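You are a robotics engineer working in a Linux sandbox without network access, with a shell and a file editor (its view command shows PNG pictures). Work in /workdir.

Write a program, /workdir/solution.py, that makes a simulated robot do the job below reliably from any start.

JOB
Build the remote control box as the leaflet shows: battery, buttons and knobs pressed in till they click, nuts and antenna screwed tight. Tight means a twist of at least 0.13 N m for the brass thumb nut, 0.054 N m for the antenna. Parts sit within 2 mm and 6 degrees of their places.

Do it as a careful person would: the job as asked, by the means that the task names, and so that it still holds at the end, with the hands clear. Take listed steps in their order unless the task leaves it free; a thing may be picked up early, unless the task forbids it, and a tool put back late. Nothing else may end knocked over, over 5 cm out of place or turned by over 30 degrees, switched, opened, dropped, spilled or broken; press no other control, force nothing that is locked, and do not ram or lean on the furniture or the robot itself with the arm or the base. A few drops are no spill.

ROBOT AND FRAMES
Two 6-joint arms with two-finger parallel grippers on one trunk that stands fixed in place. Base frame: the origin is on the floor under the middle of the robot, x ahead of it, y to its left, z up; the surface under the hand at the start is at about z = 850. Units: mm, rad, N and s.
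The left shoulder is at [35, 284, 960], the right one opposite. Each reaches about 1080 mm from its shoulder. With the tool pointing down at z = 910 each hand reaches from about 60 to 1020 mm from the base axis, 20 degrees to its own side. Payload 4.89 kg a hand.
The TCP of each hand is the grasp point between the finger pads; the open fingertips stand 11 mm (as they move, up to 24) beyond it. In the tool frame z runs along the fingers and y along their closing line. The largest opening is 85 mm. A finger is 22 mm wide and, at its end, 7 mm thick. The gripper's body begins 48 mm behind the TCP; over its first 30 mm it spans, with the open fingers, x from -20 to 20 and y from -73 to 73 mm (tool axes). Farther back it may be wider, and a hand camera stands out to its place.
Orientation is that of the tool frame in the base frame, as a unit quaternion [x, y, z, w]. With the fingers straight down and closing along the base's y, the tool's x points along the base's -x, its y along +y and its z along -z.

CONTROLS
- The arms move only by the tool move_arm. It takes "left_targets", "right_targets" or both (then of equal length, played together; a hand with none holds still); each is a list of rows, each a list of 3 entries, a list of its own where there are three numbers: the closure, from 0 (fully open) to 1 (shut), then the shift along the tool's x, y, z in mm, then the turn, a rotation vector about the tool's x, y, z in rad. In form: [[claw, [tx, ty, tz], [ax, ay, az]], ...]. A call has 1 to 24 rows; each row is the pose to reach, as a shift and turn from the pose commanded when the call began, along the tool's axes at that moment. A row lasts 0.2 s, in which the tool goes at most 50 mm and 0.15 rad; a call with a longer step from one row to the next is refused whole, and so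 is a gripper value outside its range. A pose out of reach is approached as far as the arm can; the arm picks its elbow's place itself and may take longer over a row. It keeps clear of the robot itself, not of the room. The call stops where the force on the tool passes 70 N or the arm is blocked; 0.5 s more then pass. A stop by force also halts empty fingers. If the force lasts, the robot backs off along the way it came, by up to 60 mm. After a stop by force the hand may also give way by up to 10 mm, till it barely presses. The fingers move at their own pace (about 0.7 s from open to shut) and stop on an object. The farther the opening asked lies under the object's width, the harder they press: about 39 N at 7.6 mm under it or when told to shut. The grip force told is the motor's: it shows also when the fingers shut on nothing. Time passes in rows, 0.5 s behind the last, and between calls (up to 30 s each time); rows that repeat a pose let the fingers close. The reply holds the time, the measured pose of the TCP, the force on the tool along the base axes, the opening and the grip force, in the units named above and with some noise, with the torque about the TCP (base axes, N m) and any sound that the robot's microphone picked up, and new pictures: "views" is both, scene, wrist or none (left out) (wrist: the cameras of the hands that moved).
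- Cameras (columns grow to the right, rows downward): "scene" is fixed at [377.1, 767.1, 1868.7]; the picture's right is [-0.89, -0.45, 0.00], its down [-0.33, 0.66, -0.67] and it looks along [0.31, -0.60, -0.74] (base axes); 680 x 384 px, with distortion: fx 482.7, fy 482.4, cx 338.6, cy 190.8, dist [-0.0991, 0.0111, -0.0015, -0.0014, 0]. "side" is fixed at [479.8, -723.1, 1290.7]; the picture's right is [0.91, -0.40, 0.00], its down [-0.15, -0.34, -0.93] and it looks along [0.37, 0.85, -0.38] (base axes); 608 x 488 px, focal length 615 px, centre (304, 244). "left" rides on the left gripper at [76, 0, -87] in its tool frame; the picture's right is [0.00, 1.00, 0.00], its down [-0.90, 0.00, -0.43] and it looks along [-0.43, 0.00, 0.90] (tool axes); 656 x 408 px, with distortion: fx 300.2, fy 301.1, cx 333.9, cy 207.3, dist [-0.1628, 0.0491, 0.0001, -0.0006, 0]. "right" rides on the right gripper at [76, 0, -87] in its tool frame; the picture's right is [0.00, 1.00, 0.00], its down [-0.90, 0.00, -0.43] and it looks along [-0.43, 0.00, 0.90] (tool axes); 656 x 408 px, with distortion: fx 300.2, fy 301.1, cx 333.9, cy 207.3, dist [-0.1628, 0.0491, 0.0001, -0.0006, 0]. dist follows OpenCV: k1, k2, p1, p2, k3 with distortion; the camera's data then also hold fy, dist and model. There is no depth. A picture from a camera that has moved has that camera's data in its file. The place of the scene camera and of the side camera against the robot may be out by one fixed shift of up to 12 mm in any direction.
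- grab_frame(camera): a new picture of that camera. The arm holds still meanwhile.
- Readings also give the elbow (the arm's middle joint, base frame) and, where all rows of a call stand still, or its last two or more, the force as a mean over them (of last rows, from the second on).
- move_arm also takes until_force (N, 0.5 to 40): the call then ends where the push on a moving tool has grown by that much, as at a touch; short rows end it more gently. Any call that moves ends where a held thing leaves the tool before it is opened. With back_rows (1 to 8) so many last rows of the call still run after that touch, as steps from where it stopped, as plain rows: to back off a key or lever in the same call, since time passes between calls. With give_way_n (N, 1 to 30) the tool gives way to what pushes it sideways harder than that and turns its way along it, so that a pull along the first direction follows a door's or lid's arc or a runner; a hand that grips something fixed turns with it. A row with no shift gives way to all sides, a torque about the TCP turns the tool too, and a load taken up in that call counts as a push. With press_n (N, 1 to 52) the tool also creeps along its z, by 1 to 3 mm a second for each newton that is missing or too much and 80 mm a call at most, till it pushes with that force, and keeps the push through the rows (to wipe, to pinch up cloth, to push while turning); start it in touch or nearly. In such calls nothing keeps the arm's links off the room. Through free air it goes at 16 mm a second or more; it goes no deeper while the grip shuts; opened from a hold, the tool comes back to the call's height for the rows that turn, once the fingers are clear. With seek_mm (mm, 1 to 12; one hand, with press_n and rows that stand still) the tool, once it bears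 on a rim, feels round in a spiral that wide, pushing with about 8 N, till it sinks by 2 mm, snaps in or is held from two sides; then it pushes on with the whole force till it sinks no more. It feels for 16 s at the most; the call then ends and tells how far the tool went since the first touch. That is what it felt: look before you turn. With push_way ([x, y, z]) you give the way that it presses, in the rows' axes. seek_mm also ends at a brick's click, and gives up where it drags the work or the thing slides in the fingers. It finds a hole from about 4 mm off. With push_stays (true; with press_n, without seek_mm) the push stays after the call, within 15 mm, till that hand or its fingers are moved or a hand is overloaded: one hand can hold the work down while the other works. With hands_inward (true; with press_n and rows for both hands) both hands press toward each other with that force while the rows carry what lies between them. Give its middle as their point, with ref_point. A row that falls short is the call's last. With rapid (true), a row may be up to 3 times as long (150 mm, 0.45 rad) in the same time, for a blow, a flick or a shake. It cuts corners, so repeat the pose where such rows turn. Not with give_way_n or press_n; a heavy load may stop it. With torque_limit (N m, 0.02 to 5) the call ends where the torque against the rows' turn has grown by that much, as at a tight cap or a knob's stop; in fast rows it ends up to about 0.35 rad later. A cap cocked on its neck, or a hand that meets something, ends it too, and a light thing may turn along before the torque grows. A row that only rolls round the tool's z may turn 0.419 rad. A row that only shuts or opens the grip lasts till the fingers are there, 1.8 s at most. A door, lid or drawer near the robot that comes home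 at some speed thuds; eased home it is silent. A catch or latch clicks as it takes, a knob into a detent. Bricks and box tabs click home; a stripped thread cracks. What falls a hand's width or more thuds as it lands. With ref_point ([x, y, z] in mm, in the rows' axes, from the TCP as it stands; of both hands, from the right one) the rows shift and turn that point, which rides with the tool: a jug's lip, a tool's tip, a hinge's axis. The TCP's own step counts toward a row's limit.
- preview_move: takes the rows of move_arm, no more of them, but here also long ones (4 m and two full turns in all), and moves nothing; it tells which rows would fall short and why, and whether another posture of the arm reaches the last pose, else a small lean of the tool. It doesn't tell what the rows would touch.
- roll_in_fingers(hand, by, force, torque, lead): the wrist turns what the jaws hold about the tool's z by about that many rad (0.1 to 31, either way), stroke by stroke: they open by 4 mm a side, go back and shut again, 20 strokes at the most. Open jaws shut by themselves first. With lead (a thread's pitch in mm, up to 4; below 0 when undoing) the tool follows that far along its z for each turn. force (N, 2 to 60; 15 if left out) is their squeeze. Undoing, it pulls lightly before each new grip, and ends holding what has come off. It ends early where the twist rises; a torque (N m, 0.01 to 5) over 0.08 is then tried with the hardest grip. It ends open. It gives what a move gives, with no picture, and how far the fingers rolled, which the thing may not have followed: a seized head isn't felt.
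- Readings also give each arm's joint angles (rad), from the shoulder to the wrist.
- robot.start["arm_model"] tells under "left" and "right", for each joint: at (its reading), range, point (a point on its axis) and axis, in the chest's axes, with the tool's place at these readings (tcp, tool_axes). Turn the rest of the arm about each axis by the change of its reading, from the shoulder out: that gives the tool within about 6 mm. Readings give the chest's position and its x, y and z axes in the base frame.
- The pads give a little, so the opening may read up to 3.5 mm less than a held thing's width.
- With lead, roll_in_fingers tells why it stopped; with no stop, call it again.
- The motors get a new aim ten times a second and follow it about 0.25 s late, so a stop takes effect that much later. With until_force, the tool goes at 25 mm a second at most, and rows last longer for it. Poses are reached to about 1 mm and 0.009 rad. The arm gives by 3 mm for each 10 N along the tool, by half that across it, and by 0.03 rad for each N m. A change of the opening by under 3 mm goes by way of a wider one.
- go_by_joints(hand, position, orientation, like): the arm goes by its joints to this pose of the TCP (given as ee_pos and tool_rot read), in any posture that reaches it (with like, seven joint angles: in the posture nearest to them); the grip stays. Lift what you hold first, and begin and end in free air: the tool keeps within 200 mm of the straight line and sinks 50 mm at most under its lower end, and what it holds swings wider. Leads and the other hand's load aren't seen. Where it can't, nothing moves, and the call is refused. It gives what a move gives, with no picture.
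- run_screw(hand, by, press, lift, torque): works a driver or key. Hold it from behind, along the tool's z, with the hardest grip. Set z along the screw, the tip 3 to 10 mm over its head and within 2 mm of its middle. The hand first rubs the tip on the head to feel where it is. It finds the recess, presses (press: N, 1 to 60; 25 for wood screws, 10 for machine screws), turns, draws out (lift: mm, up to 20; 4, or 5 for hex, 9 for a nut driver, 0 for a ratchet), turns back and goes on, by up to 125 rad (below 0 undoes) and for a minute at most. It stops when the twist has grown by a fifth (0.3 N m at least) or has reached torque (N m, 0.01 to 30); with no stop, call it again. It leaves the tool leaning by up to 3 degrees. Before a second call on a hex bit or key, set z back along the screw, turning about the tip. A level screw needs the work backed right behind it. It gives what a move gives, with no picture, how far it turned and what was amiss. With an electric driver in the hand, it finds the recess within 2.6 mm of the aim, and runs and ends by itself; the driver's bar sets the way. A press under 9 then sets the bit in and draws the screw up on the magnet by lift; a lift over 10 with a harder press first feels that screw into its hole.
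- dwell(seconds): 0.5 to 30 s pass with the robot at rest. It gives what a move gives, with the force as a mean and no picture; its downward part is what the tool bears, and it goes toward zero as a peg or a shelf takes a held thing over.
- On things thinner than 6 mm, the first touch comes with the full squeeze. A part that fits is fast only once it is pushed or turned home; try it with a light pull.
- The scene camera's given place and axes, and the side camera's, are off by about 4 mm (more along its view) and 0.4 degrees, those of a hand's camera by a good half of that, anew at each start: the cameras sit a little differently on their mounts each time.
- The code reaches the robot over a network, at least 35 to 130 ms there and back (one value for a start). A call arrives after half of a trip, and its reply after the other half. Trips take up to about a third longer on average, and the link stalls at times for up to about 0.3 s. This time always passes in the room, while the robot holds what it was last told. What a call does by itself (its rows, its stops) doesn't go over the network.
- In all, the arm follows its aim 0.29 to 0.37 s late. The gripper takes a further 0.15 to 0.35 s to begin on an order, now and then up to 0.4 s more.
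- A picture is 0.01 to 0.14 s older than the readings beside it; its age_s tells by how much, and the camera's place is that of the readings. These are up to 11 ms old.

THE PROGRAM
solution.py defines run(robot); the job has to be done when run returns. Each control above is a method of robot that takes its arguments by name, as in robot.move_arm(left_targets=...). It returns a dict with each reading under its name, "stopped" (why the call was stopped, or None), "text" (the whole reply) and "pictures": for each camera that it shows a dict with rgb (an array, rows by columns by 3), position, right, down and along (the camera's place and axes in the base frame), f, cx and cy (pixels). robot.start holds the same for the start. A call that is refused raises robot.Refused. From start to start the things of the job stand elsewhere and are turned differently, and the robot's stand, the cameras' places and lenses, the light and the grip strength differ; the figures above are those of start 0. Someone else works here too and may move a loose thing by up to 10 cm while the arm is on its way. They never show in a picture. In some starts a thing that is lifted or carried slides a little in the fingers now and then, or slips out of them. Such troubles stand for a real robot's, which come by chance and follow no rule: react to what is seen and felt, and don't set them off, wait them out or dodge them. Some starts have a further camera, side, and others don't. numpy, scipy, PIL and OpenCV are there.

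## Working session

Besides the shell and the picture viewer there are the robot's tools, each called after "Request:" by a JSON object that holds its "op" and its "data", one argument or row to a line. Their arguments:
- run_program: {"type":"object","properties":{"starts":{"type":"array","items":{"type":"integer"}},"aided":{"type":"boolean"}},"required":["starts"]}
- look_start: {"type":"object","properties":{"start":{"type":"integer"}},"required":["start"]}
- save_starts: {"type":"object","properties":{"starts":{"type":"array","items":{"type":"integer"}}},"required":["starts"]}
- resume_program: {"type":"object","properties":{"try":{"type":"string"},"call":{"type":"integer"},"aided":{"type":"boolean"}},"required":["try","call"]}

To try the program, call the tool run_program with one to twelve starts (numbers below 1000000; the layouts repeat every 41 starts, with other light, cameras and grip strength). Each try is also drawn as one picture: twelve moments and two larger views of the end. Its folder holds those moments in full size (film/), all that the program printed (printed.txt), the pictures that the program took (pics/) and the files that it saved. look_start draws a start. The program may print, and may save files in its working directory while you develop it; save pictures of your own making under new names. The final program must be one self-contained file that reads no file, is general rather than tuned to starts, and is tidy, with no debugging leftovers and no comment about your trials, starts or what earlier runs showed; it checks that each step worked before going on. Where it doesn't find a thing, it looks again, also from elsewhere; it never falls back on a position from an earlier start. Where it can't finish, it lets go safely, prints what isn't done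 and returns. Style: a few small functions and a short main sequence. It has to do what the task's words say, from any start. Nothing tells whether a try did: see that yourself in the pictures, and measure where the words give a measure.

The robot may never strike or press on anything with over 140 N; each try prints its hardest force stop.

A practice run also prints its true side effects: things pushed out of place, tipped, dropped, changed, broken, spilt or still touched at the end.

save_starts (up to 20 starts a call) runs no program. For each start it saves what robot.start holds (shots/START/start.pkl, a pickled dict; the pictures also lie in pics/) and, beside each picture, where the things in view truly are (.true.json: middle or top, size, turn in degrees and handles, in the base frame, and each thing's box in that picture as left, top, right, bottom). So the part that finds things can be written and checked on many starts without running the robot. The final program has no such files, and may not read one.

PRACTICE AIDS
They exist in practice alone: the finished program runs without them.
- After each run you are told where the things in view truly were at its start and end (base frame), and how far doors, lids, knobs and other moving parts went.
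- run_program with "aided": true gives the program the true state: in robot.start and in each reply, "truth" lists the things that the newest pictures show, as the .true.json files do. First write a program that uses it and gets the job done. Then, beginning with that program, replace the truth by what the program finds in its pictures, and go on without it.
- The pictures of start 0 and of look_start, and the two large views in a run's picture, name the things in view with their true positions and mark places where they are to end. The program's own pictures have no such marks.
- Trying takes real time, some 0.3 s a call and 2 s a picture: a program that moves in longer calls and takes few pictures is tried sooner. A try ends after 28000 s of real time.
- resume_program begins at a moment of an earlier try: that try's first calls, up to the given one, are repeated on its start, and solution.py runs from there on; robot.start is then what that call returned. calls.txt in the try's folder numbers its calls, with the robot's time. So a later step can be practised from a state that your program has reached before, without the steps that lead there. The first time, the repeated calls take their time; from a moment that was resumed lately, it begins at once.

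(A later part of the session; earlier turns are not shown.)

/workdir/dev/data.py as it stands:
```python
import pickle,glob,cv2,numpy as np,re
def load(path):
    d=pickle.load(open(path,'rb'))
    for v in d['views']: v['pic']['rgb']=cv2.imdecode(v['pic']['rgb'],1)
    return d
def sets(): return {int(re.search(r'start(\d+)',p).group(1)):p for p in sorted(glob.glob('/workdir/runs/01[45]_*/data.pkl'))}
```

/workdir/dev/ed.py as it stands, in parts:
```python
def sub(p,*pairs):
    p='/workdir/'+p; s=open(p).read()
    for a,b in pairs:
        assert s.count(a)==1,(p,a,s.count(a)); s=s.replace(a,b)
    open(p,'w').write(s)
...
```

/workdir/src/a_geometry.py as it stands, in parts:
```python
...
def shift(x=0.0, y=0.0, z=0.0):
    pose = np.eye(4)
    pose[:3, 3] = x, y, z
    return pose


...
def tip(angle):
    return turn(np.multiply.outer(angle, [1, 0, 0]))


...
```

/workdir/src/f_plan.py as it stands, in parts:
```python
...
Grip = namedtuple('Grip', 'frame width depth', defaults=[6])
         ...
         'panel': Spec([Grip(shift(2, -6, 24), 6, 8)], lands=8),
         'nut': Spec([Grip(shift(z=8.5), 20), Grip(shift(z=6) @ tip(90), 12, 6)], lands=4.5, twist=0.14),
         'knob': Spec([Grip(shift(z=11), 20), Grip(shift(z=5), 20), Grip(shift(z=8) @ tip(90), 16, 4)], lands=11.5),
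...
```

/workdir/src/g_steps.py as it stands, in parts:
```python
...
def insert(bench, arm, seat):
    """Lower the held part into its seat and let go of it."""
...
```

```bash
cd /workdir && cat src/g_*.py; cat dev/hook.py; cat dev/cover.py
```

```text
# ---------------------------------------------------------------- handling the parts

def pick(bench, plan, part, views):
    """Shut the fingers on the part, after a last look from right over it."""
    arm = bench.use(plan.arm)
    bench.refresh()
    arm.opening = plan.opening
    arm.travel(arm.backed(plan.pick, max(35, part.corners[:, 2].max() + 35 - plan.pick[2, 3])))
    arm.grip(plan.opening)
    view = arm.look()
    seen = fit(part, [view] + [old for old in views if old.camera is view.camera], [2, 2, 2 * (not is_standing(part)), 0, 0, 0], (5, 3, 2))
    if support(seen, [view]) < 0.15 or distance(seen.point(), part.point()) > 4:
        raise Trouble(f'the {part.kind} is not where it was')
    grasp = shift(*seen.point() - part.point()) @ plan.pick
    if not (arm.feel(arm.backed(grasp, 8), 6, step=5) and arm.feel(grasp, 6, step=3)) and arm.pose[2, 3] - grasp[2, 3] > 2:
        raise Trouble(f'the fingers met something on the way to the {part.kind}')
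    arm.grip(0)
    if not -4 < arm.gap - plan.width < 4.5:
        raise Trouble(f'the fingers did not get the {part.kind}')
    x, _, z = place_of(np.linalg.inv(arm.pose) @ grasp)
    arm.held, arm.width, arm.source, arm.clicked = part.at(shift(x, 0, z) @ np.linalg.inv(plan.hold)), plan.width, grasp, False
    bench.loose.remove(part)
    bench.refresh()


def is_fast(arm):
    """Whether the held part resists a light pull. The tool stays raised if it does not."""
    before = arm.aim
    arm.play([raised(before, 4)] * 7)
    fast = arm.force[2] < -1.5
    if fast:
        arm.play([raised(before, 1)])
    return fast


def let_go(arm, room=6):
    """Open and draw back over the part. Returns the part where it was left."""
    part, arm.held = arm.held.at(arm.pose @ arm.held.pose), None
    arm.grip(arm.width + room)
    arm.move(arm.backed(arm.aim, max(15, part.corners[:, 2].max() + 36 - arm.aim[2, 3])))
    return part


def put_down(bench, arm, put):
    arm.travel(raised(put, 20))
    arm.feel(raised(put, 6), 4, step=5)
    arm.feel(raised(put, -4), 3)
    bench.loose.append(let_go(arm, room=8))
    bench.refresh()


def drag_out(bench, part):
    """Draw a part out of a place where the fingers cannot get round it."""
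    plan, way = dragging_plan(bench, part)
    bench.refresh()
    if plan.cost == np.inf:
        raise Trouble(f'the {part.kind} cannot be reached where it lies')
    arm = bench.use(plan.arm)
    arm.grip(0)
    arm.travel(arm.backed(plan.put, 18))
    arm.feel(arm.backed(plan.put, -6), 3)
    arm.feel(shift(*way - UP) @ arm.aim, 7, step=3)
    arm.move(arm.backed(arm.aim, 25))
    part.pose = shift(*0.8 * way) @ part.pose


def fetch(bench, kind, seat):
    """Bring a part of this kind over its seat, by way of the table if need be.
    Returns the arm that holds it, and whether it turned out to be fast in its seat already."""
    for _ in range(8):
        part, views = locate(bench, kind)
        plan, direct = next_move(bench, part, seat)
        if plan is NO_PLAN:
            drag_out(bench, part)
            continue
        arm, at_box = plan.arm, bench.is_at_box(part.middle) and kind != 'panel'
        pick(bench, plan, part, views)
        if at_box and is_fast(arm):
            if distance(bench.local(part.point())[:2], seat[:2]) < 4:
                return arm, True
            let_go(arm)
            raise Trouble(f'what looked like a {kind} is fast on the box')
        arm.move(arm.lifted(arm.aim, arm.aim[2, 3] + 15))
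        if direct:
            arm.travel(raised(plan.put, SPECS[kind].lands - SPECS[kind].freed + 8))
            return arm, False
        put_down(bench, arm, plan.put)
    raise Trouble(f'the {kind} does not come to stand')


def line_up(bench, arm, seat):
    """Measure the held part and the box in one picture. Returns the tool pose that has the part in its seat."""
    view, held = arm.look(), arm.held.at(arm.pose @ arm.held.pose)
    part = fit(held, [view], [3, 1.5, 0, 0, 0, 0] if is_round(held.kind) else [3, 1.5, 1, 1, 8, 2], (12, 8, 5, 3, 2, 2))
    if support(part, [view]) < 0.2:
        part = held
    view.hide(part.corners, margin=7)
    box = fit(bench.box, [view], [2, 2, 0.7, 0, 0, 0.7])
    if held.kind == 'panel' or support(box, [view]) < 0.25:
        box = bench.box
    sight, deeper = part.middle - place_of(view.pose), box.point()[2] - TABLE
    bench.box = box.at(raised(box.pose, -deeper))
    seen, goal = shift(*sight * deeper / sight[2]) @ part.pose, box.pose @ shift(*seat)
    off_aim = shift(*place_of(np.linalg.inv(arm.aim) @ arm.pose))
    return (shift(*place_of(goal) - place_of(seen)) if is_round(held.kind) else goal @ np.linalg.inv(seen)) @ arm.aim @ off_aim


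def note_slide(arm, higher):
    """The part touched with the tool this much higher than expected, so it sits that much lower in the fingers."""
    arm.held = arm.held.at(shift(*-higher * arm.pose[2, :3]) @ arm.held.pose)


def insert(bench, arm, seat):
    """Lower the held part into its seat and let go of it."""
    spec = SPECS[arm.held.kind]
    for attempt in range(4):
        home = line_up(bench, arm, seat)
        arm.move(raised(home, spec.lands + 3))
        if arm.feel(raised(home, spec.lands - 5), 8) or arm.pose[2, 3] - home[2, 3] < spec.lands - 3:
            break
        higher = arm.pose[2, 3] - home[2, 3] - spec.lands
        if higher > 1.5:
            note_slide(arm, higher)
        else:
            arm.play([arm.aim] * 2, press_n=10, seek_mm=3 + attempt, push_way=(-arm.aim[2, :3]).tolist())
            if arm.pose[2, 3] - home[2, 3] < spec.lands - 3:
                break
        arm.move(raised(home, spec.lands + max(higher, 0) + 6))
    else:
        raise Trouble(f'the {arm.held.kind} does not go in')
    depth = spec.freed or -6
    arm.feel(raised(arm.aim, min(0, home[2, 3] + depth - arm.aim[2, 3])), 6 if arm.held.kind == 'panel' else 16)
    let_go(arm)


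def press_home(bench, arm, kind, seat):
    """Press on the part with shut fingers until it clicks."""
    for force in (15, 25, 40):
        if arm.clicked:
            return
        if arm.opening:
            pose = pressing_plan(arm, bench.box.point(*seat) + UP * Thing(kind, np.eye(4)).corners[:, 2].max()).put
            arm.grip(0)
            arm.travel(raised(pose, 18))
        arm.feel(raised(pose, -force / 2 - 3), force, step=2)
        arm.move(raised(pose, 18))
    if not arm.clicked:
        raise Trouble(f'the {kind} did not click home')


def check_panel(bench, arm, seat):
    views = arm.look_at(bench.box.point(*seat), 120, (-45, 45))
    panel = fit(Thing('panel', bench.box.pose @ shift(*seat)), views, [3, 3, 3, 2, 2, 2])
    if support(panel, views) < BELIEVABLE or distance(bench.local(panel.point()), seat) > 2.5 or tilt_of(panel.pose) > 1.2:
        bench.loose.append(panel)
        raise Trouble('the panel does not sit on the case')
    bench.box = Thing('closed case', bench.box.pose).joined('panel', seat)
    bench.box = fit(bench.box, views, [2, 2, 0, 0, 0, 1], calibrate=True)


# ---------------------------------------------------------------- screwing

def held_point(arm):
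    return place_of(arm.aim @ arm.held.pose)


def stroke_range(bench, arm, seat):
    """How far the tool can turn clockwise and back about the held part's axis, all the way down to its seat."""
    spec, foot = SPECS[arm.held.kind], held_point(arm)
    poses = shift(*foot[:2], bench.box.point(*seat)[2] + 2) @ SPINS @ shift(*-foot) @ arm.aim
    costs = with_clearance(arm, poses, effort(arm, poses, spec.lands), arm.width + 6)
    for limit in (max(costs.min() + 8, costs[0]), np.inf):
        ahead, behind = [runs[0] for runs in free_runs(np.isfinite(costs) & (costs <= limit))]
        if ahead + behind >= 120:
            break
    if ahead + behind < 20:
        raise Trouble(f'there is no room to turn the {arm.held.kind}')
    return ahead, behind


def stroke(arm, opening, angle, drift=0 * UP, **options):
    """Set the opening, then turn the tool clockwise about the held part's axis while it drifts along.
    Returns whether the twist ended the stroke."""
    foot, arm.opening = held_point(arm), opening
    shares = np.linspace(0, 1, 2 + int(abs(angle) / (20 if tilt_of(arm.aim) < 6 else 12)))
    poses = [shift(*foot + share * drift) @ spin(-share * angle) @ shift(*-foot) @ arm.aim for share in shares]
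    if not arm.play(poses, rapid=True, **options) and 'torque' not in (arm.stopped or ''):
        raise Trouble(f'the {arm.name} arm was stopped: {arm.stopped or "out of reach"}')
    return bool(arm.stopped)


def start_thread(bench, arm, seat):
    """Set the held part on its thread and turn it until it holds against a light pull."""
    spec, (ahead, behind) = SPECS[arm.held.kind], stroke_range(bench, arm, seat)
    if ahead < 120:
        stroke(arm, 0, -min(behind, 120 - ahead))
    misses = [0, 0, 1.2, -1.2, 2.4, -2.4]
    for _ in range(14):
        home = shift(*misses[0] * np.cross(arm.aim[:3, 1], UP)) @ line_up(bench, arm, seat)
        arm.move(raised(home, spec.lands + 2))
        arm.feel(raised(home, spec.lands - 5), 3, step=1)
        higher = arm.pose[2, 3] - home[2, 3] - spec.lands
        if abs(higher) > 1.3:
            note_slide(arm, higher)
        elif distance(arm.pose[:2, 3], home[:2, 3]) < 1.1:
            arm.held = arm.held.at(shift(*(bench.box.point(*seat) - place_of(home @ arm.held.pose)) * [1, 1, 0] @ home[:3, :3]) @ arm.held.pose)
            angle = min(150, stroke_range(bench, arm, seat)[0])
            arm.play([raised(home, spec.lands + higher - 1.5)])
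            stroke(arm, 0, angle, -UP * angle / 360)
            if is_fast(arm):
                return
            stroke(arm, 0, -angle)
            misses.append(misses.pop(0))
        arm.move(raised(home, spec.lands + max(higher, 0) + 6))
    raise Trouble(f'the {arm.held.kind} does not take the thread')


def tighten(bench, arm, seat):
    """Screw the held part down, stroke by stroke, until its twist has ended two strokes running."""
    spec, axis, lowest = SPECS[arm.held.kind], held_point(arm), bench.box.point(*seat)[2]
    stops = turned = 0
    while turned < 360 * (spec.lands + 4):
        ahead, behind = stroke_range(bench, arm, seat)
        behind = min(behind, 50) if stops else behind
        axis = axis + np.clip(arm.force / 10, -0.5, 0.5)
        stroke(arm, arm.width + 6, -behind, (axis - held_point(arm)) * [1, 1, 0])
        sink = min((ahead + behind) / 360, held_point(arm)[2] - lowest)
        stops = stops + 1 if stroke(arm, spec.squeeze, ahead + behind, -sink * UP, torque_limit=spec.twist) else 0
        turned += max(ahead + behind, 30)
        if arm.gap < arm.width - 4:
            break
        if stops >= 2 and held_point(arm)[2] < lowest + 2:
            return
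    raise Trouble(f'the {arm.held.kind} did not screw down')


# ---------------------------------------------------------------- the job

STEPS = [('battery', (40, -7.8, CASE_FLOOR)), ('panel', (0, 0, PANEL_FACE)), *[('nut', (*at, PANEL_FACE)) for at in STUDS[::-1]],
         *[(colour + ' button', (*at, PANEL_FACE - 20)) for colour, at in RINGS.items()],
         *[('knob', (*at, PANEL_FACE + 3)) for at in SHAFTS], ('antenna', (*POST, PANEL_FACE + 2))]


def install(bench, kind, seat):
    """Take a part of this kind to its seat and make it fast there."""
    if kind == 'panel' or bench.disturbed:
        measure_box(bench, bench.left if kind == 'panel' else bench.right, (-45, 45))
    arm, fast = fetch(bench, kind, seat)
    if SPECS[kind].twist:
        if not fast:
            start_thread(bench, arm, seat)
        try:
            tighten(bench, arm, seat)
        finally:
            if arm.held:
                let_go(arm)
    elif fast:
        let_go(arm)
    else:
        insert(bench, arm, seat)
        if kind != 'panel':
            press_home(bench, arm, kind, seat)
    if kind == 'panel':
        check_panel(bench, arm, seat)
    else:
        bench.box = bench.box.joined(kind, seat)
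    bench.seats.append(seat)
    bench.disturbed = False
    bench.refresh()


def recover(bench):
    """Put back what a hand still holds, and get both hands up and empty."""
    bench.disturbed = True
    for arm in (bench.left, bench.right):
        if arm.held and arm.gap > arm.width - 4 and not is_fast(arm):
            arm.move(arm.lifted(arm.aim, arm.aim[2, 3] + 15))
            put_down(bench, arm, arm.source)
        arm.held = None
        if arm.aim[2, 3] < TABLE + 130:
            arm.grip(max(arm.opening, arm.gap + 6))
            arm.move(arm.backed(arm.aim, 50))


def withdraw(bench):
    for arm in (bench.left, bench.right):
        arm.park()


def persist(bench, action, *arguments):
    """Try an action a few times. Returns whether it worked."""
    for _ in range(7):
        try:
            action(bench, *arguments)
            return True
        except (Trouble, bench.robot.Refused) as trouble:
            print('trouble:', trouble)
            try:
                recover(bench)
            except (Trouble, bench.robot.Refused) as trouble:
                print('trouble in getting clear:', trouble)
    return False


def run(robot):
    bench, steps = Bench(robot), list(STEPS)
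    if persist(bench, find_things):
        while steps and persist(bench, install, *steps[0]):
            steps.pop(0)
    persist(bench, withdraw)
    print('not done: ' + ', '.join(kind for kind, _ in steps) if steps else 'the box is built')


# ================================================================ development hook
import pickle, time, traceback, base64, zlib
np.set_printoptions(precision=2, suppress=True, linewidth=220)
LOG = open('log.txt', 'w')
class Dev: calls = FIRST_CALL; clock = 0.0; depth = 0; truth = {}; bench = None; views = []; states = {}
class Budget(BaseException): pass
def log(*a): print(*a, file=LOG, flush=True)
_print = print
def print(*a, **k):
    _print(*a, **k)
    if 'file' not in k: log('!!', *a)
def extra(r):
    t = ' | '.join(l for l in r['text'].split('\n') if l and not l.startswith(('left_', 'right_', 'chest', 'clock', 'left joints', 'right joints', 'truth')))
    return re.sub("the force on the tool changed by as much as was asked.*?got", 'TOUCH', t).replace('; the commanded pose is now the measured one', '')[:260]
class Spy:
    def __init__(s, robot): s.r = robot; s.start = robot.start; s.Refused = robot.Refused
    def move_arm(s, **k):
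        if Dev.clock > BUDGET: raise Budget
        Dev.calls += 1; r = s.r.move_arm(**k); Dev.clock = r['clock']
        n = 'left' if 'left_targets' in k else 'right'; rows = k[n + '_targets']; p = np.array(r[n + '_ee_pos']); b = Dev.bench
        R = Rotation.from_quat(r[n + '_tool_rot']).as_matrix()
        log(f"   #{Dev.calls} t{r['clock']:.0f} {n[0]} {len(rows)}r c{rows[-1][0]:.2f}", {a: v for a, v in k.items() if 'targets' not in a and a != 'push_way'} or '',
            'p', (b.local(p) + [0, 0, 850] if b and b.box else p).round(1), f'tilt {np.degrees(np.arccos(min(1, -R[2, 2]))):.1f} yaw {np.degrees(np.arctan2(R[1, 1], R[0, 1])):.0f}',
            'f', np.array(r[n + '_contact_force']), 'tz', r[n + '_ft_torque'][2], 'gap', r[n + '_finger_gap'], r[n + '_finger_force'], extra(r))
        return r
    def grab_frame(s, **k):
        Dev.calls += 1; r = s.r.grab_frame(**k); Dev.truth = [t for t in r.get('truth') or [] if 'centre' in t]
        return r
def kind_of(name):
    return {'brass thumb nut': 'nut', 'encoder knob': 'knob', 'nine-volt battery': 'battery', 'front panel': 'panel', 'antenna': 'antenna', 'control case': 'case'}.get(name, name.replace(' push', '') if 'push button' in name else None)
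def told(t):
    c = t.at(np.eye(4)).corners; mid = t.point(*(c.min(0) + c.max(0)) / 2); out = f'{t.kind} {Dev.bench.local(t.point()).round(1)} tilt {tilt_of(t.pose):.0f}'
    same = [u for u in Dev.truth if kind_of(u['name']) == t.kind]
    if same:
        u = min(same, key=lambda u: distance(u['centre'], mid)); out += f" (err {(mid - u['centre']).round(1)} true tilt {u.get('tilt')})"
    return out
_look = Arm.look
def look(arm):
    v = _look(arm); b = Dev.bench
    Dev.views.append(dict(call=Dev.calls, arm=arm.name, tool=arm.pose.copy(), gap=arm.gap, offset=arm.camera.offset.copy(), truth=Dev.truth, box=b.box.pose.copy(), seats=len(b.seats),
                          held=arm.held and (arm.held.kind, arm.held.pose.copy()), loose=[(t.kind, t.pose.copy()) for t in b.loose]))
    log(f'   #{Dev.calls} look {arm.name}'); return v
Arm.look = look
def snapshot(b):
    return dict(box=b.box.pose, seats=list(b.seats), fixtures=[(t.kind, t.pose) for t in b.fixtures], loose=[(t.kind, t.pose) for t in b.loose],
                arms={a.name: dict(offset=a.camera.offset, information=a.camera.information, aim=a.aim, opening=a.opening) for a in (b.left, b.right)})
def restore(b, st):
    b.furnish(st['box'], ()); b.fixtures = [Thing(*t) for t in st['fixtures']]; b.room.furnish(b.fixtures); b.loose = [Thing(*t) for t in st['loose']]
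    for (kind, seat), _ in zip(STEPS, st['seats']):
        b.box = (Thing('closed case', b.box.pose) if kind == 'panel' else b.box).joined(kind, seat); b.seats.append(seat)
    for a in (b.left, b.right):
        d = st['arms'][a.name]; a.camera.offset, a.camera.information, a.aim, a.opening = d['offset'], d['information'], d['aim'], d['opening']
    b.refresh(); del STEPS[:len(b.seats)]
def dump(): pickle.dump(dict(views=Dev.views, states=Dev.states), open('dev.pkl', 'wb'))
def traced(name, after=None):
    f = globals()[name]
    def g(*a, **k):
        t, c = time.process_time(), Dev.clock
        if name == 'install':
            Dev.states[Dev.calls] = snapshot(a[0]); dump()
            if len(a[0].seats) >= STOP_AFTER: raise Budget
        log(f'> {name} #{Dev.calls} t{c:.0f}', *[x for x in a if isinstance(x, (str, tuple)) and not isinstance(x, Plan)])
        r = f(*a, **k)
        log(f'< {name} +{Dev.clock - c:.0f}s cpu {time.process_time() - t:.1f}', after(r, *a) if after else '')
        return r
    globals()[name] = g
_support = support
def support(thing, views):
    r = _support(thing, views)
    if sys._getframe(1).f_code.co_name in ('line_up', 'pick', 'check_panel', 'measure_box', 'look_closely', 'find_leaflet', 'is_seated', 'sight', 'find_things'):
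        log('     support', sys._getframe(1).f_code.co_name, told(thing), round(r, 2))
    return r
import sys
for n in ('find_things', 'measure_box', 'install', 'pick', 'insert', 'press_home', 'start_thread', 'tighten', 'drag_out', 'put_down', 'check_panel', 'recover'):
    if n in globals(): traced(n)
for n in ('survey', 'find_panel'): traced(n, lambda r, b, *a: '; '.join(told(t) for t in b.loose))
traced('look_closely', lambda r, b, g: r and told(r[0]) + f' up {r[0].pose[2, 2]:.2f}' + (f' print {print_on(r[0], r[1]):.2f}' if r[0].kind == 'battery' else ''))
traced('next_move', lambda r, *a: r[0].arm and f'{r[0].arm.name} cost {r[0].cost:.0f} direct {r[1]} tilt {tilt_of(r[0].pick):.0f}/{tilt_of(r[0].put):.0f} opening {r[0].opening}')
traced('line_up', lambda r, b, arm, seat: f'move {(place_of(r) - place_of(arm.aim)).round(2)} box {b.box.point().round(2)} held at {place_of(arm.held.pose).round(1)}')
_init = Bench.__init__
def init(b, robot):
    _init(b, robot); Dev.bench = b
    if STATE: restore(b, pickle.loads(zlib.decompress(base64.b64decode(STATE))))
Bench.__init__ = init
if STATE: find_things = lambda bench: None
_persist = persist
def persist(bench, action, *a):
    n = [0]
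    def limited(bench, *a):
        n[0] += 1
        if SKIP and n[0] > 3 and action is install:
            log('!! GIVING UP', a); bench.seats.append(a[1]); return
        try: action(bench, *a)
        except (Trouble, bench.robot.Refused): raise
        except Exception: log('!! CRASH', traceback.format_exc()); raise Trouble('crash')
    return _persist(bench, limited, *a)
_run = run
def run(robot):
    try: _run(Spy(robot))
    except Budget: log('budget reached')
    except Exception: log(traceback.format_exc()); _print(traceback.format_exc()[-600:])
    finally: dump(); _print('clock', Dev.clock, 'cpu', round(time.process_time()))
"""planner coverage for dropped parts: cover.py seed count"""
import sys; seed,count=int(sys.argv[1]),int(sys.argv[2]); only=sys.argv[3:]; sys.argv=['x']; sys.path[:0]=['/workdir/dev']
import mock as m; from mock import *
rng=np.random.default_rng(seed)
def setup(s,step):
    m.M=M=Mock(s); b=Bench(M); b.furnish(M.C,[M.C@LEAFLET]); parts=list(M.parts)
    for kind,seat in STEPS[:step]:
        b.box=(Thing('closed case',b.box.pose) if kind=='panel' else b.box).joined(kind,seat); b.seats.append(seat); parts.remove([p for p in parts if p.kind==kind][0])
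    part=[p for p in parts if p.kind==STEPS[step][0]][0]; parts.remove(part); b.loose=parts; b.refresh(); return b,part
def settle(b,part):
    up=np.degrees(np.arccos(np.clip(part.pose[2,2],-1,1)))
    if 60<up<120: z=part.pose[:3,2]; return b.rested(part.kind,turn(unit(np.cross(UP,z))*(87+3*(part.kind=='battery')-up))@shift(*-part.point())@part.pose,part.middle)
    if up<40: x=part.pose[:3,0]; return b.rested(part.kind,spin(np.degrees(np.arctan2(x[1],x[0]))),part.middle)
    return part
def play(b,part,seat):
    out=[]
    for _ in range(5):
        b.loose.append(part); plan,direct=next_move(b,part,seat); b.loose.remove(part)
        if plan.cost==np.inf:
            plan,way=dragging_plan(b,part)
            if plan.cost==np.inf: return out+['STUCK']
            out.append(f'DRAG{plan.cost:.0f}:{tilt_of(plan.put):.0f}{(way@b.box.pose[:3,:3])[:2].round()}'); part=part.at(shift(*0.8*way)@part.pose); continue
        if direct: return out+[f'seat{plan.cost:.0f}']
        part=part.at(plan.put@np.linalg.inv(plan.hold)); out.append(f'{plan.arm.name[0]}{plan.cost:.0f}:{tilt_of(plan.pick):.0f}/{tilt_of(plan.put):.0f}>{np.degrees(np.arccos(np.clip(part.pose[2,2],-1,1))):.0f}'); part=settle(b,part)
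    return out+['LOOP']
if __name__=='__main__':
  for _ in range(count):
    s=int(rng.integers(40)); step=int(rng.choice([i for i in (0,2,3,4,7,8,10,11) if not only or any(o in STEPS[i][0] for o in only)])); b,src=setup(s,step); kind,seat=STEPS[step]
    for _ in range(200):
        u=rng.random(); place=src.point()*(1-u)+b.box.point(*seat)*u+np.append(rng.normal(0,25,2),0)
        post=rng.choice(['up','down','lie','lie']) if kind!='antenna' else 'lie'
        part=b.rested(kind,spin(rng.uniform(0,360))@{'up':tip(0),'down':tip(180),'lie':tip(87 if is_round(kind) else 90)}[post],place)
        pts=np.vstack([part.corners,part.middle]); fl=b.floor(pts)
        if np.ptp(fl)<1 and (pts[:,2]-b.room.above(pts,1)-fl).max()<2: break
    t=time.process_time(); r=play(b,part,seat)
    print(s,kind[-6:],post,b.local(part.middle).round(0),*r,f'cpu {time.process_time()-t:.0f}',flush=True)
```

```bash
cd /workdir && cat dev/ed.py build.py dev/t14b.py && python3 - <<'E'
import sys; sys.path.insert(0,'dev')
from ed import *
sub('src/e_bench.py',("Grip(shift(z=8.5), 20), Grip(shift(z=6) @ tip(90), 12, 6)]","Grip(shift(z=8.5), 20), Grip(shift(z=4), 20), Grip(shift(z=6) @ tip(90), 12)]"))
E
python3 build.py final; export OMP_NUM_THREADS=1; (timeout 500 python3 dev/cover.py 1 12 nut > /tmp/c1.txt 2>&1 &) ; timeout 500 python3 dev/cover.py 2 12 nut; sleep 5; cat /tmp/c1.txt
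```

```text
def sub(p,*pairs):
    p='/workdir/'+p; s=open(p).read()
    for a,b in pairs:
        assert s.count(a)==1,(p,a,s.count(a)); s=s.replace(a,b)
    open(p,'w').write(s)
def func(p,name,new):
    import re
    p='/workdir/'+p; s=open(p).read(); m=re.search(r'^def '+name+r'\(.*?(?=^\n\n|\Z)',s,re.S|re.M); assert m,name
    open(p,'w').write(s[:m.start()]+new.strip('\n')+'\n'+s[m.end():])
"""build.py final | build.py dev [stop_after] [budget] [try call]"""
import sys,glob,pickle,zlib,base64
src=''.join(open(f).read() for f in sorted(glob.glob('/workdir/src/*.py')))
if sys.argv[1]=='dev':
    a=sys.argv[2:]; stop=int(a[0]) if a else 99; budget=float(a[1]) if len(a)>1 else 2500; state,call=None,0
    if len(a)>2:
        call=int(a[3]); st=pickle.load(open(f'/workdir/runs/{a[2]}/dev.pkl','rb'))['states'][call]; state=base64.b64encode(zlib.compress(pickle.dumps(st))).decode()
    src+=f'\nSTOP_AFTER, BUDGET, FIRST_CALL, STATE, SKIP = {stop}, {budget}, {call}, {state!r}, {"NOSKIP" not in __import__("os").environ}\n'+open('/workdir/dev/hook.py').read()
open('/workdir/solution.py','w').write(src); print(len(src.split('\n')),'lines')
import sys; sys.argv=['x','0','0']; sys.path[:0]=['/workdir/dev']
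from cover import *
for step in (1,2,4,10):
    b,_=setup(14,step); b.loose=[p for p in b.loose if b.local(p.point())[0]>0 or p.kind=='panel']; part=Thing('knob',b.box.pose@shift(-125.8,64.9,9)); print(step,play(b,part,STEPS[10][1]))
1405 lines
33 nut down [205. -44.  13.] r283:0/0>180 l283:0/0>180 l283:0/0>180 l283:0/0>180 l283:0/0>180 LOOP cpu 58
24 nut up [205.   6.  17.] seat81 cpu 8
10 nut down [207.  68.  13.] r282:0/0>180 r282:0/0>180 r282:0/0>180 r282:0/0>180 r282:0/0>180 LOOP cpu 61
38 nut down [239. 127.   4.] r307:0/0>180 r282:0/0>180 r282:0/0>180 r282:0/0>180 r282:0/0>180 LOOP cpu 54
20 nut lie [318. 131.  10.] r45:22/54>11 seat34 cpu 9
24 nut up [138.  34.  17.] seat36 cpu 5
24 nut down [48. 31. 62.] r290:0/0>180 r282:0/0>180 r282:0/0>180 r282:0/0>180 r282:0/0>180 LOOP cpu 54
37 nut up [296. -16.  17.] seat53 cpu 13
32 nut up [75.  3. 66.] seat38 cpu 5
1 nut down [22. 21. 62.] r289:0/0>180 r282:0/0>180 r282:0/0>180 r282:0/0>180 r282:0/0>180 LOOP cpu 57
30 nut lie [269.  65.  19.] r41:42/34>11 seat34 cpu 11
36 nut up [130. -25.  17.] seat37 cpu 6
18 nut down [-46.  29.  62.] r282:0/0>180 r282:0/0>180 r282:0/0>180 r282:0/0>180 r282:0/0>180 LOOP cpu 56
34 nut down [145.  77.  13.] r289:0/0>180 r282:0/0>180 r282:0/0>180 r282:0/0>180 r282:0/0>180 LOOP cpu 62
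0 nut up [147.  23.  17.] seat53 cpu 8
23 nut lie [116.  29.  19.] l121:10/3>87 l36:37/39>11 seat38 cpu 44
0 nut up [120.  37.  17.] DRAG22:25[ 22. -13.] seat96 cpu 30
19 nut down [-33.  43.  62.] l285:0/0>180 l283:0/0>180 l283:0/0>180 l283:0/0>180 l283:0/0>180 LOOP cpu 52
9 nut up [-70.  31.  66.] seat71 cpu 6
5 nut down [279. 206.   4.] r290:0/0>180 l282:0/0>180 l282:0/0>180 l282:0/0>180 l282:0/0>180 LOOP cpu 51
30 nut lie [149.  78.  19.] l53:23/54>11 seat34 cpu 17
34 nut lie [181.  38.  19.] r49:22/54>11 seat35 cpu 14Traceback (most recent call last):
  File "<stdin>", line 3, in <module>
  File "/workdir/dev/ed.py", line 4, in sub
    assert s.count(a)==1,(p,a,s.count(a)); s=s.replace(a,b)
           ^^^^^^^^^^^^^
AssertionError: ('/workdir/src/e_bench.py', 'Grip(shift(z=8.5), 20), Grip(shift(z=6) @ tip(90), 12, 6)]', 0)
```

```bash
cd /workdir && python3 - <<'E'
import sys; sys.path.insert(0,'dev')
from ed import *
sub('src/f_plan.py',("Grip(shift(z=8.5), 20), Grip(shift(z=6) @ tip(90), 12, 6)]","Grip(shift(z=8.5), 20), Grip(shift(z=4), 20), Grip(shift(z=6) @ tip(90), 12)]"))
E
python3 build.py final; export OMP_NUM_THREADS=1; (timeout 300 python3 dev/cover.py 1 8 nut > /tmp/c1.txt 2>&1 &) ; timeout 300 python3 dev/cover.py 2 8 nut; sleep 5; cat /tmp/c1.txt
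```

```text
1405 lines
33 nut down [205. -44.  13.] r148:65/28>87 l36:42/34>11 seat32 cpu 29
24 nut up [205.   6.  17.] seat81 cpu 7
10 nut down [207.  68.  13.] l159:25/57>98 l36:27/49>11 seat33 cpu 42
38 nut down [239. 127.   4.] r144:65/28>87 r37:37/39>11 seat35 cpu 34
20 nut lie [318. 131.  10.] r45:22/54>11 seat34 cpu 12
24 nut up [138.  34.  17.] seat36 cpu 5
24 nut down [48. 31. 62.] r166:25/57>98 l36:42/34>11 seat80 cpu 47
37 nut up [296. -16.  17.] seat53 cpu 13
18 nut down [-46.  29.  62.] r143:65/28>87 r36:22/54>11 seat31 cpu 29
34 nut down [145.  77.  13.] r164:25/57>98 l36:42/34>11 seat74 cpu 47
0 nut up [147.  23.  17.] seat53 cpu 9
23 nut lie [116.  29.  19.] l121:10/3>87 l36:37/39>11 seat38 cpu 66
0 nut up [120.  37.  17.] DRAG22:25[ 22. -13.] seat96 cpu 36
```

```bash
cd /workdir && export OMP_NUM_THREADS=1; (timeout 550 python3 dev/mock.py 0 > /tmp/m0.txt 2>&1 &) ; timeout 550 python3 dev/mock.py 27 2>&1 | tail -20; sleep 20; tail -20 /tmp/m0.txt; cat dev/mock.py | head -80
```

```text
the box is built
== start 27 clock 676 calls 299 pics 63 cpu 50 not home []
the box is built
== start 0 clock 799 calls 319 pics 66 cpu 67 not home []
"""Rough stand-in for the robot and for vision, to catch exceptions in the steps and to time them."""
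import sys,os; os.environ['OMP_NUM_THREADS']='1'; sys.path[:0]=['/workdir/dev','/workdir']; os.chdir('/workdir')
import pickle,glob,time,traceback,tab
for f in sorted(glob.glob('/workdir/src/*.py')): exec(compile(open(f).read(),f,'exec'))
np.set_printoptions(precision=1,suppress=True,linewidth=200)
class Refused(Exception): pass
def W(p): return SPECS[p.kind].grips[0].width
def kind_of(name):
    return {'brass thumb nut':'nut','encoder knob':'knob','nine-volt battery':'battery','front panel':'panel','antenna':'antenna','control case':'case'}.get(name, name.replace(' push','') if 'push button' in name else None)
def world(s):
    T=list(tab.truth(s).values()); rng=np.random.default_rng(s)
    a=[t for t in T if t['name']=='antenna'][0]
    C=shift(*a['centre'][:2],850)@spin(a['yaw'])@shift(-285,-2); parts=[]
    for t in T:
        k=kind_of(t['name'])
        if k in (None,'case'): continue
        tilt=t.get('tilt',0); R=spin(t['yaw'])
        if tilt>2: R=R@(turn([tilt,0,0]) if k=='battery' else pitch(tilt)) if k!='panel' else R@pitch(-tilt*0.7)
        c=Thing(k,np.eye(4)).corners; mid=(c.min(0)+c.max(0))/2
        p=Thing(k,shift(*t['centre'])@R@shift(*-mid))
        if k!='panel':
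            x,y,_=place_of(np.linalg.inv(C)@p.pose); fl=859 if abs(x)<312 and abs(y)<92 else 850
            if tilt<=2 or tilt>60: p=p.at(raised(p.pose,fl-p.corners[:,2].min()))
        parts.append(p)
    for k,n in [('battery',1),('panel',1),('nut',2),('knob',3),*[(c+' button',1) for c in RINGS]]:
        for _ in range(n-sum(p.kind==k for p in parts)):
            while True:
                q=C@shift(rng.uniform(130,450),rng.uniform(-100,80),0) if k!='panel' else C@shift(-215,-20,22)
                if k=='panel' or all(distance(place_of(q)[:2],p.point()[:2])>55 for p in parts): break
            x=place_of(np.linalg.inv(C)@q)[0]
            parts.append(Thing(k,raised(q,9*(x<312)) if k!='panel' else q))
    return C,parts
class Mock:
    Refused=Refused
    def __init__(s,start):
        s.start=pickle.load(open(f'/workdir/shots/{start}/start.pkl','rb')); s.clock=0; s.T={}; s.gap={}; s.calls=0; s.pics=0; s.held={}; s.tq=0; s.F=0
        s.C,s.parts=world(start)
        for p in s.parts: p.turned=0; p.home=False
        for n in ('left','right'):
            T=np.eye(4); T[:3,3]=s.start[n+'_ee_pos']; T[:3,:3]=Rotation.from_quat(s.start[n+'_tool_rot']).as_matrix(); s.T[n]=T; s.gap[n]=85; s.held[n]=None
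    def reply(s,stopped=None,text=''):
        r=dict(clock=round(s.clock,1),stopped=stopped,text=text)
        for n,T in s.T.items():
            r.update({n+'_ee_pos':T[:3,3].tolist(),n+'_tool_rot':Rotation.from_matrix(T[:3,:3]).as_quat().tolist(),n+'_contact_force':[0,0,s.F],n+'_ft_torque':[0,0,s.tq],n+'_finger_gap':s.gap[n],n+'_finger_force':0})
        return r
    def seat(s,p):
        for k,seat in STEPS:
            q=place_of(s.C@shift(*seat))
            if k==p.kind and distance(q[:2],p.point()[:2])<2: return q
    def rest(s,p):
        q=s.seat(p)
        if q is None:
            x,y,_=place_of(np.linalg.inv(s.C)@p.pose); return p.point()[2]-p.corners[:,2].min()+(859 if abs(x)<312 and abs(y)<92 else 850)
        return q[2]+(max(0,SPECS[p.kind].lands-p.turned/360) if SPECS[p.kind].twist else 0)
    def move_arm(s,left_targets=None,right_targets=None,**k):
        s.calls+=1; stopped=None; text=''; s.F=0
        for n,rows in (('left',left_targets),('right',right_targets)):
            if rows is None: continue
            assert 1<=len(rows)<=24
            T0=s.T[n]; last=np.eye(4); m=3 if k.get('rapid') else 1; Ds=[]
            for c,t,w in rows:
                assert 0<=c<=1
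                D=np.eye(4); D[:3,3]=t; D[:3,:3]=Rotation.from_rotvec(w).as_matrix()
                E=np.linalg.inv(last)@D; a=Rotation.from_matrix(E[:3,:3]).as_rotvec()
                assert np.linalg.norm(E[:3,3])<=50*m,('step',E[:3,3])
                assert np.linalg.norm(a)<=0.15*m or (np.linalg.norm(a[:2])<1e-3 and abs(a[2])<0.419),('turn',a)
                last=D; Ds.append((c,D,np.linalg.norm(E[:3,3])))
            for c,D,d in Ds:
                s.clock+=max(0.2,d/25 if 'until_force' in k else 0); T=T0@D; op=85*(1-c); h=s.held[n]
                if abs(op-s.gap[n])>3 and len(rows)==1: s.clock+=0.6
                if h and op>W(h[0]):
                    p=h[0]; s.held[n]=h=None; s.tq=0
                    if tilt_of(p.pose)<5 and p.kind!='panel' or s.seat(p) is not None: p.pose=shift(*p.point())@spin(np.degrees(np.arctan2(p.pose[1,0],p.pose[0,0])))
                    p.pose=raised(p.pose,s.rest(p)-p.point()[2])
                if not h and op<12 and s.gap[n]>10 and op<s.gap[n]-3:
                    for p in s.parts:
                        if distance(place_of(p.pose@SPECS[p.kind].grips[0].frame),place_of(T@shift(z=tip_length(W(p))-6)))<18 and s.gap[n]>W(p): s.held[n]=h=(p,np.linalg.inv(T)@p.pose)
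                s.gap[n]=W(h[0])-1 if h else op
                if h:
                    p=h[0]; new=T@h[1]; q=s.seat(p)
```

```bash
cd /workdir && cat dev/t_leaf.py | head -40; cat dev/lib.py; cat dev/lg.py
```

```text
from lib import *
ims=[]
for s in (14,4,38,27,20,0):
    get,d=runviews(f'019_start{s}'); st=d['states'][min(d['states'])]; V=[get(v['call']) for v in d['views'] if v['call']<=min(d['states'])]
    for W in (V[-3:],V[:1]):
        m=Mosaic(W,st['box']@LEAFLET@shift(0,90),(300,120),1.0)
        n=sum(x for _,x in m.layers); rgb=sum(r*x[...,None] for r,x in m.layers)/np.maximum(n,1)[...,None]
        im=(255*np.clip(rgb/255,0,1)**0.6).astype(np.uint8)[::-1].copy(); cv2.putText(im,str(s),(5,15),0,.5,(255,255,0)); ims.append(im)
cv2.imwrite('/workdir/v/a.png',np.vstack([np.hstack(ims[i:i+2]) for i in range(0,12,2)])[:,:,::-1])
import sys,glob,types,time; sys.path[:0]=['/workdir/dev','/workdir']
from data import *; from vw import sheet
for f in sorted(glob.glob('/workdir/src/*.py')): exec(compile(open(f).read(),f,'exec'))
np.set_printoptions(precision=2,suppress=True,linewidth=200)
def mkviews(d,cams=None):
    cams=cams or {'left':Camera(),'right':Camera()}; out=[]
    for v in d['views']:
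        w=View(v['pic'],types.SimpleNamespace(camera=cams[v['arm']],pose=v['tool'],gap=v['opening'],held=v.get('held'))); w.tag=v['tag']; w.raw=v['pic']['rgb']; w.truth=v.get('truth') or []; w.arm=v['arm']; w.tool=v['tool']; out.append(w)
    return out,cams
def dataset(s):
    d=load(sets()[s]); V,c=mkviews(d); PP=pickle.load(open('/workdir/dev/poses.pkl','rb'))[s]
    for n in c: c[n].offset,c[n].information=PP['cams'][n]
    return V,PP['C'],PP['P']
def draw(view,things,k=2,box=None,g=0.7,found=False):
    im=(255*(view.raw/255.)**g).astype(np.uint8); im=cv2.resize(im,None,fx=k,fy=k,interpolation=cv2.INTER_CUBIC)
    e=cv2.Canny(cv2.resize(view.free*255,None,fx=k,fy=k),50,100)>0; im[e]=(0,255,255)
    for t in things:
        P,N,X,W,M=find_edges(t,view,3)
        U=view.project(apply(t.pose,P))
        for u,x,w,m in zip(U,X,W,M):
            q=w*np.exp(-(m/1.3)**2)
            cv2.circle(im,tuple((((x if found else u)+.5)*k*16-8).astype(int)),14,(255,int(255*q),0) if q<0.6 else (0,255,0),-1,cv2.LINE_AA,4)
    if box:
        c=view.project(things[0].middle[None])[0]
        im=cv2.getRectSubPix(im,(int(box[0]*k),int(box[1]*k)),tuple(map(float,c*k)))
    return im
def kind_of(name):
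    return {'brass thumb nut':'nut','encoder knob':'knob','nine-volt battery':'battery','front panel':'panel','antenna':'antenna','control case':'case'}.get(name, name.replace(' push','') if 'push button' in name else None)
def shape_fit(obs,prior=0.3,round_=False,fix=()):
    """obs: list of (thing, view): bounding-box corrections per piece"""
    pcs=obs[0][0].pieces; col=[i for i,p in enumerate(pcs) if p.colour]; A={i:[] for i in col}
    for t,view in obs:
        P,N,X,W,M=find_edges(t,view,2.5); pose=t.pose
        eye=place_of(np.linalg.inv(pose)@view.pose)
        idx=[i for i in col if pcs[i].solid or unit(eye-pcs[i].corners[0])[2]>0.2]
        ids=np.concatenate([np.full(len(p),i)[view.sees(view.project(apply(pose,p)))] for i,(c,p,o) in zip(idx,outline(t,view))])
        U=view.project(apply(pose,P)); J=np.stack([((view.project(apply(pose,P+0.01*e))-U)*N).sum(1)/0.01 for e in np.eye(3)],1)
        for i in col:
            k=ids==i; c=pcs[i].corners; lo,hi=c.min(0),c.max(0); u=np.where(hi>lo,(P[k]-lo)/np.maximum(hi-lo,1e-9),0.5)
            if round_:
                jr=(J[k][:,:2]*unit(P[k][:,:2])).sum(1); A[i].append(np.c_[jr*(1-u[:,2]),jr*u[:,2],J[k][:,2]*(1-u[:,2]),J[k][:,2]*u[:,2],M[k],W[k]**2/(1+M[k]**2)])
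            else: A[i].append(np.c_[J[k]*(1-u),J[k]*u,M[k],W[k]**2/(1+M[k]**2)])
    for i in col:
        a=np.vstack(A[i]); J,m,w=a[:,:-2],a[:,-2],a[:,-1]
        x=np.linalg.solve(J.T*w@J+prior*np.eye(J.shape[1]),J.T*w@m); c=pcs[i].corners
        print('  ',i,pcs[i].colour,len(a),('dr_lo dr_hi dz_lo dz_hi',x) if round_ else ('lo',c.min(0)+x[:3],'hi',c.max(0)+x[3:]))
import json,os
def runviews(run):
    d=pickle.load(open(f'/workdir/runs/{run}/dev.pkl','rb')); out={}; cams={'left':Camera(),'right':Camera()}
    fs=sorted([f[:-4] for f in glob.glob(f'/workdir/runs/{run}/pics/*.png') if not os.path.basename(f).startswith('000') and ('left' in f or 'right' in f)],key=lambda f:int(os.path.basename(f).split('_')[0]))
    for f,v in zip(fs[len(fs)-len(d['views']):],d['views']): out[v['call']]=(f,v)
    def get(call):
        f,v=out[call]; pic=json.load(open(f+'.json')); pic['rgb']=cv2.imread(f+'.png')[:,:,::-1].copy(); c=cams[v['arm']]; c.offset=v['offset'].copy()
        w=View(pic,types.SimpleNamespace(camera=c,pose=v['tool'],gap=v['gap'])); w.raw=pic['rgb']; w.meta=v; w.tool=v['tool']; return w
    return get,d
def bench_of(run,call=None):
    d=pickle.load(open(f'/workdir/runs/{run}/dev.pkl','rb')); s=int(run.split('start')[1])%41
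    b=Bench(types.SimpleNamespace(start=pickle.load(open(f'/workdir/shots/{s%40}/start.pkl','rb'))))
    st=d['states'][max(k for k in d['states'] if call is None or k<=call)]
    v=[v for v in d['views'] if call is None or v['call']<=call][-1]
    b.furnish(v['box'], ()); b.fixtures = [Thing(*t) for t in st['fixtures']]; b.fixtures += [Thing('board', b.box.pose)] * all(t.kind != 'board' for t in b.fixtures); b.room.furnish(b.fixtures); b.loose = [Thing(*t) for t in v['loose']]
    for (kind, seat), _ in zip(STEPS, st['seats']):
        b.box = (Thing('closed case', b.box.pose) if kind == 'panel' else b.box).joined(kind, seat); b.seats.append(seat)
    b.refresh(); return b
"""lg.py run from_call to_call [width]: compact log"""
import sys,re
run=sys.argv[1]; a,b=int(sys.argv[2]),int(sys.argv[3]); w=int(sys.argv[4]) if len(sys.argv)>4 else 170; c=0
for l in open(f'/workdir/runs/{run}/log.txt'):
    m=re.search(r'#(\d+)',l)
    if m: c=int(m.group(1))
    if a<=c<=b and ' look ' not in l:
        l=re.sub(r'\s+',' ',l.strip()).replace('[ ','[').replace("{'until_force': ",'uf').replace('}','').replace('stopped in row ','row').replace(' (left hand)','').replace(' (right hand)','').replace('support ','~').replace(' true tilt ',' tt').replace('tilt ','T').replace('yaw ','Y').replace('gap ','g')
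        print(l[:w])
```

```bash
cd /workdir && cp -r src old/src_020 && python3 build.py dev 99 1900
```

```text
1511 lines
```

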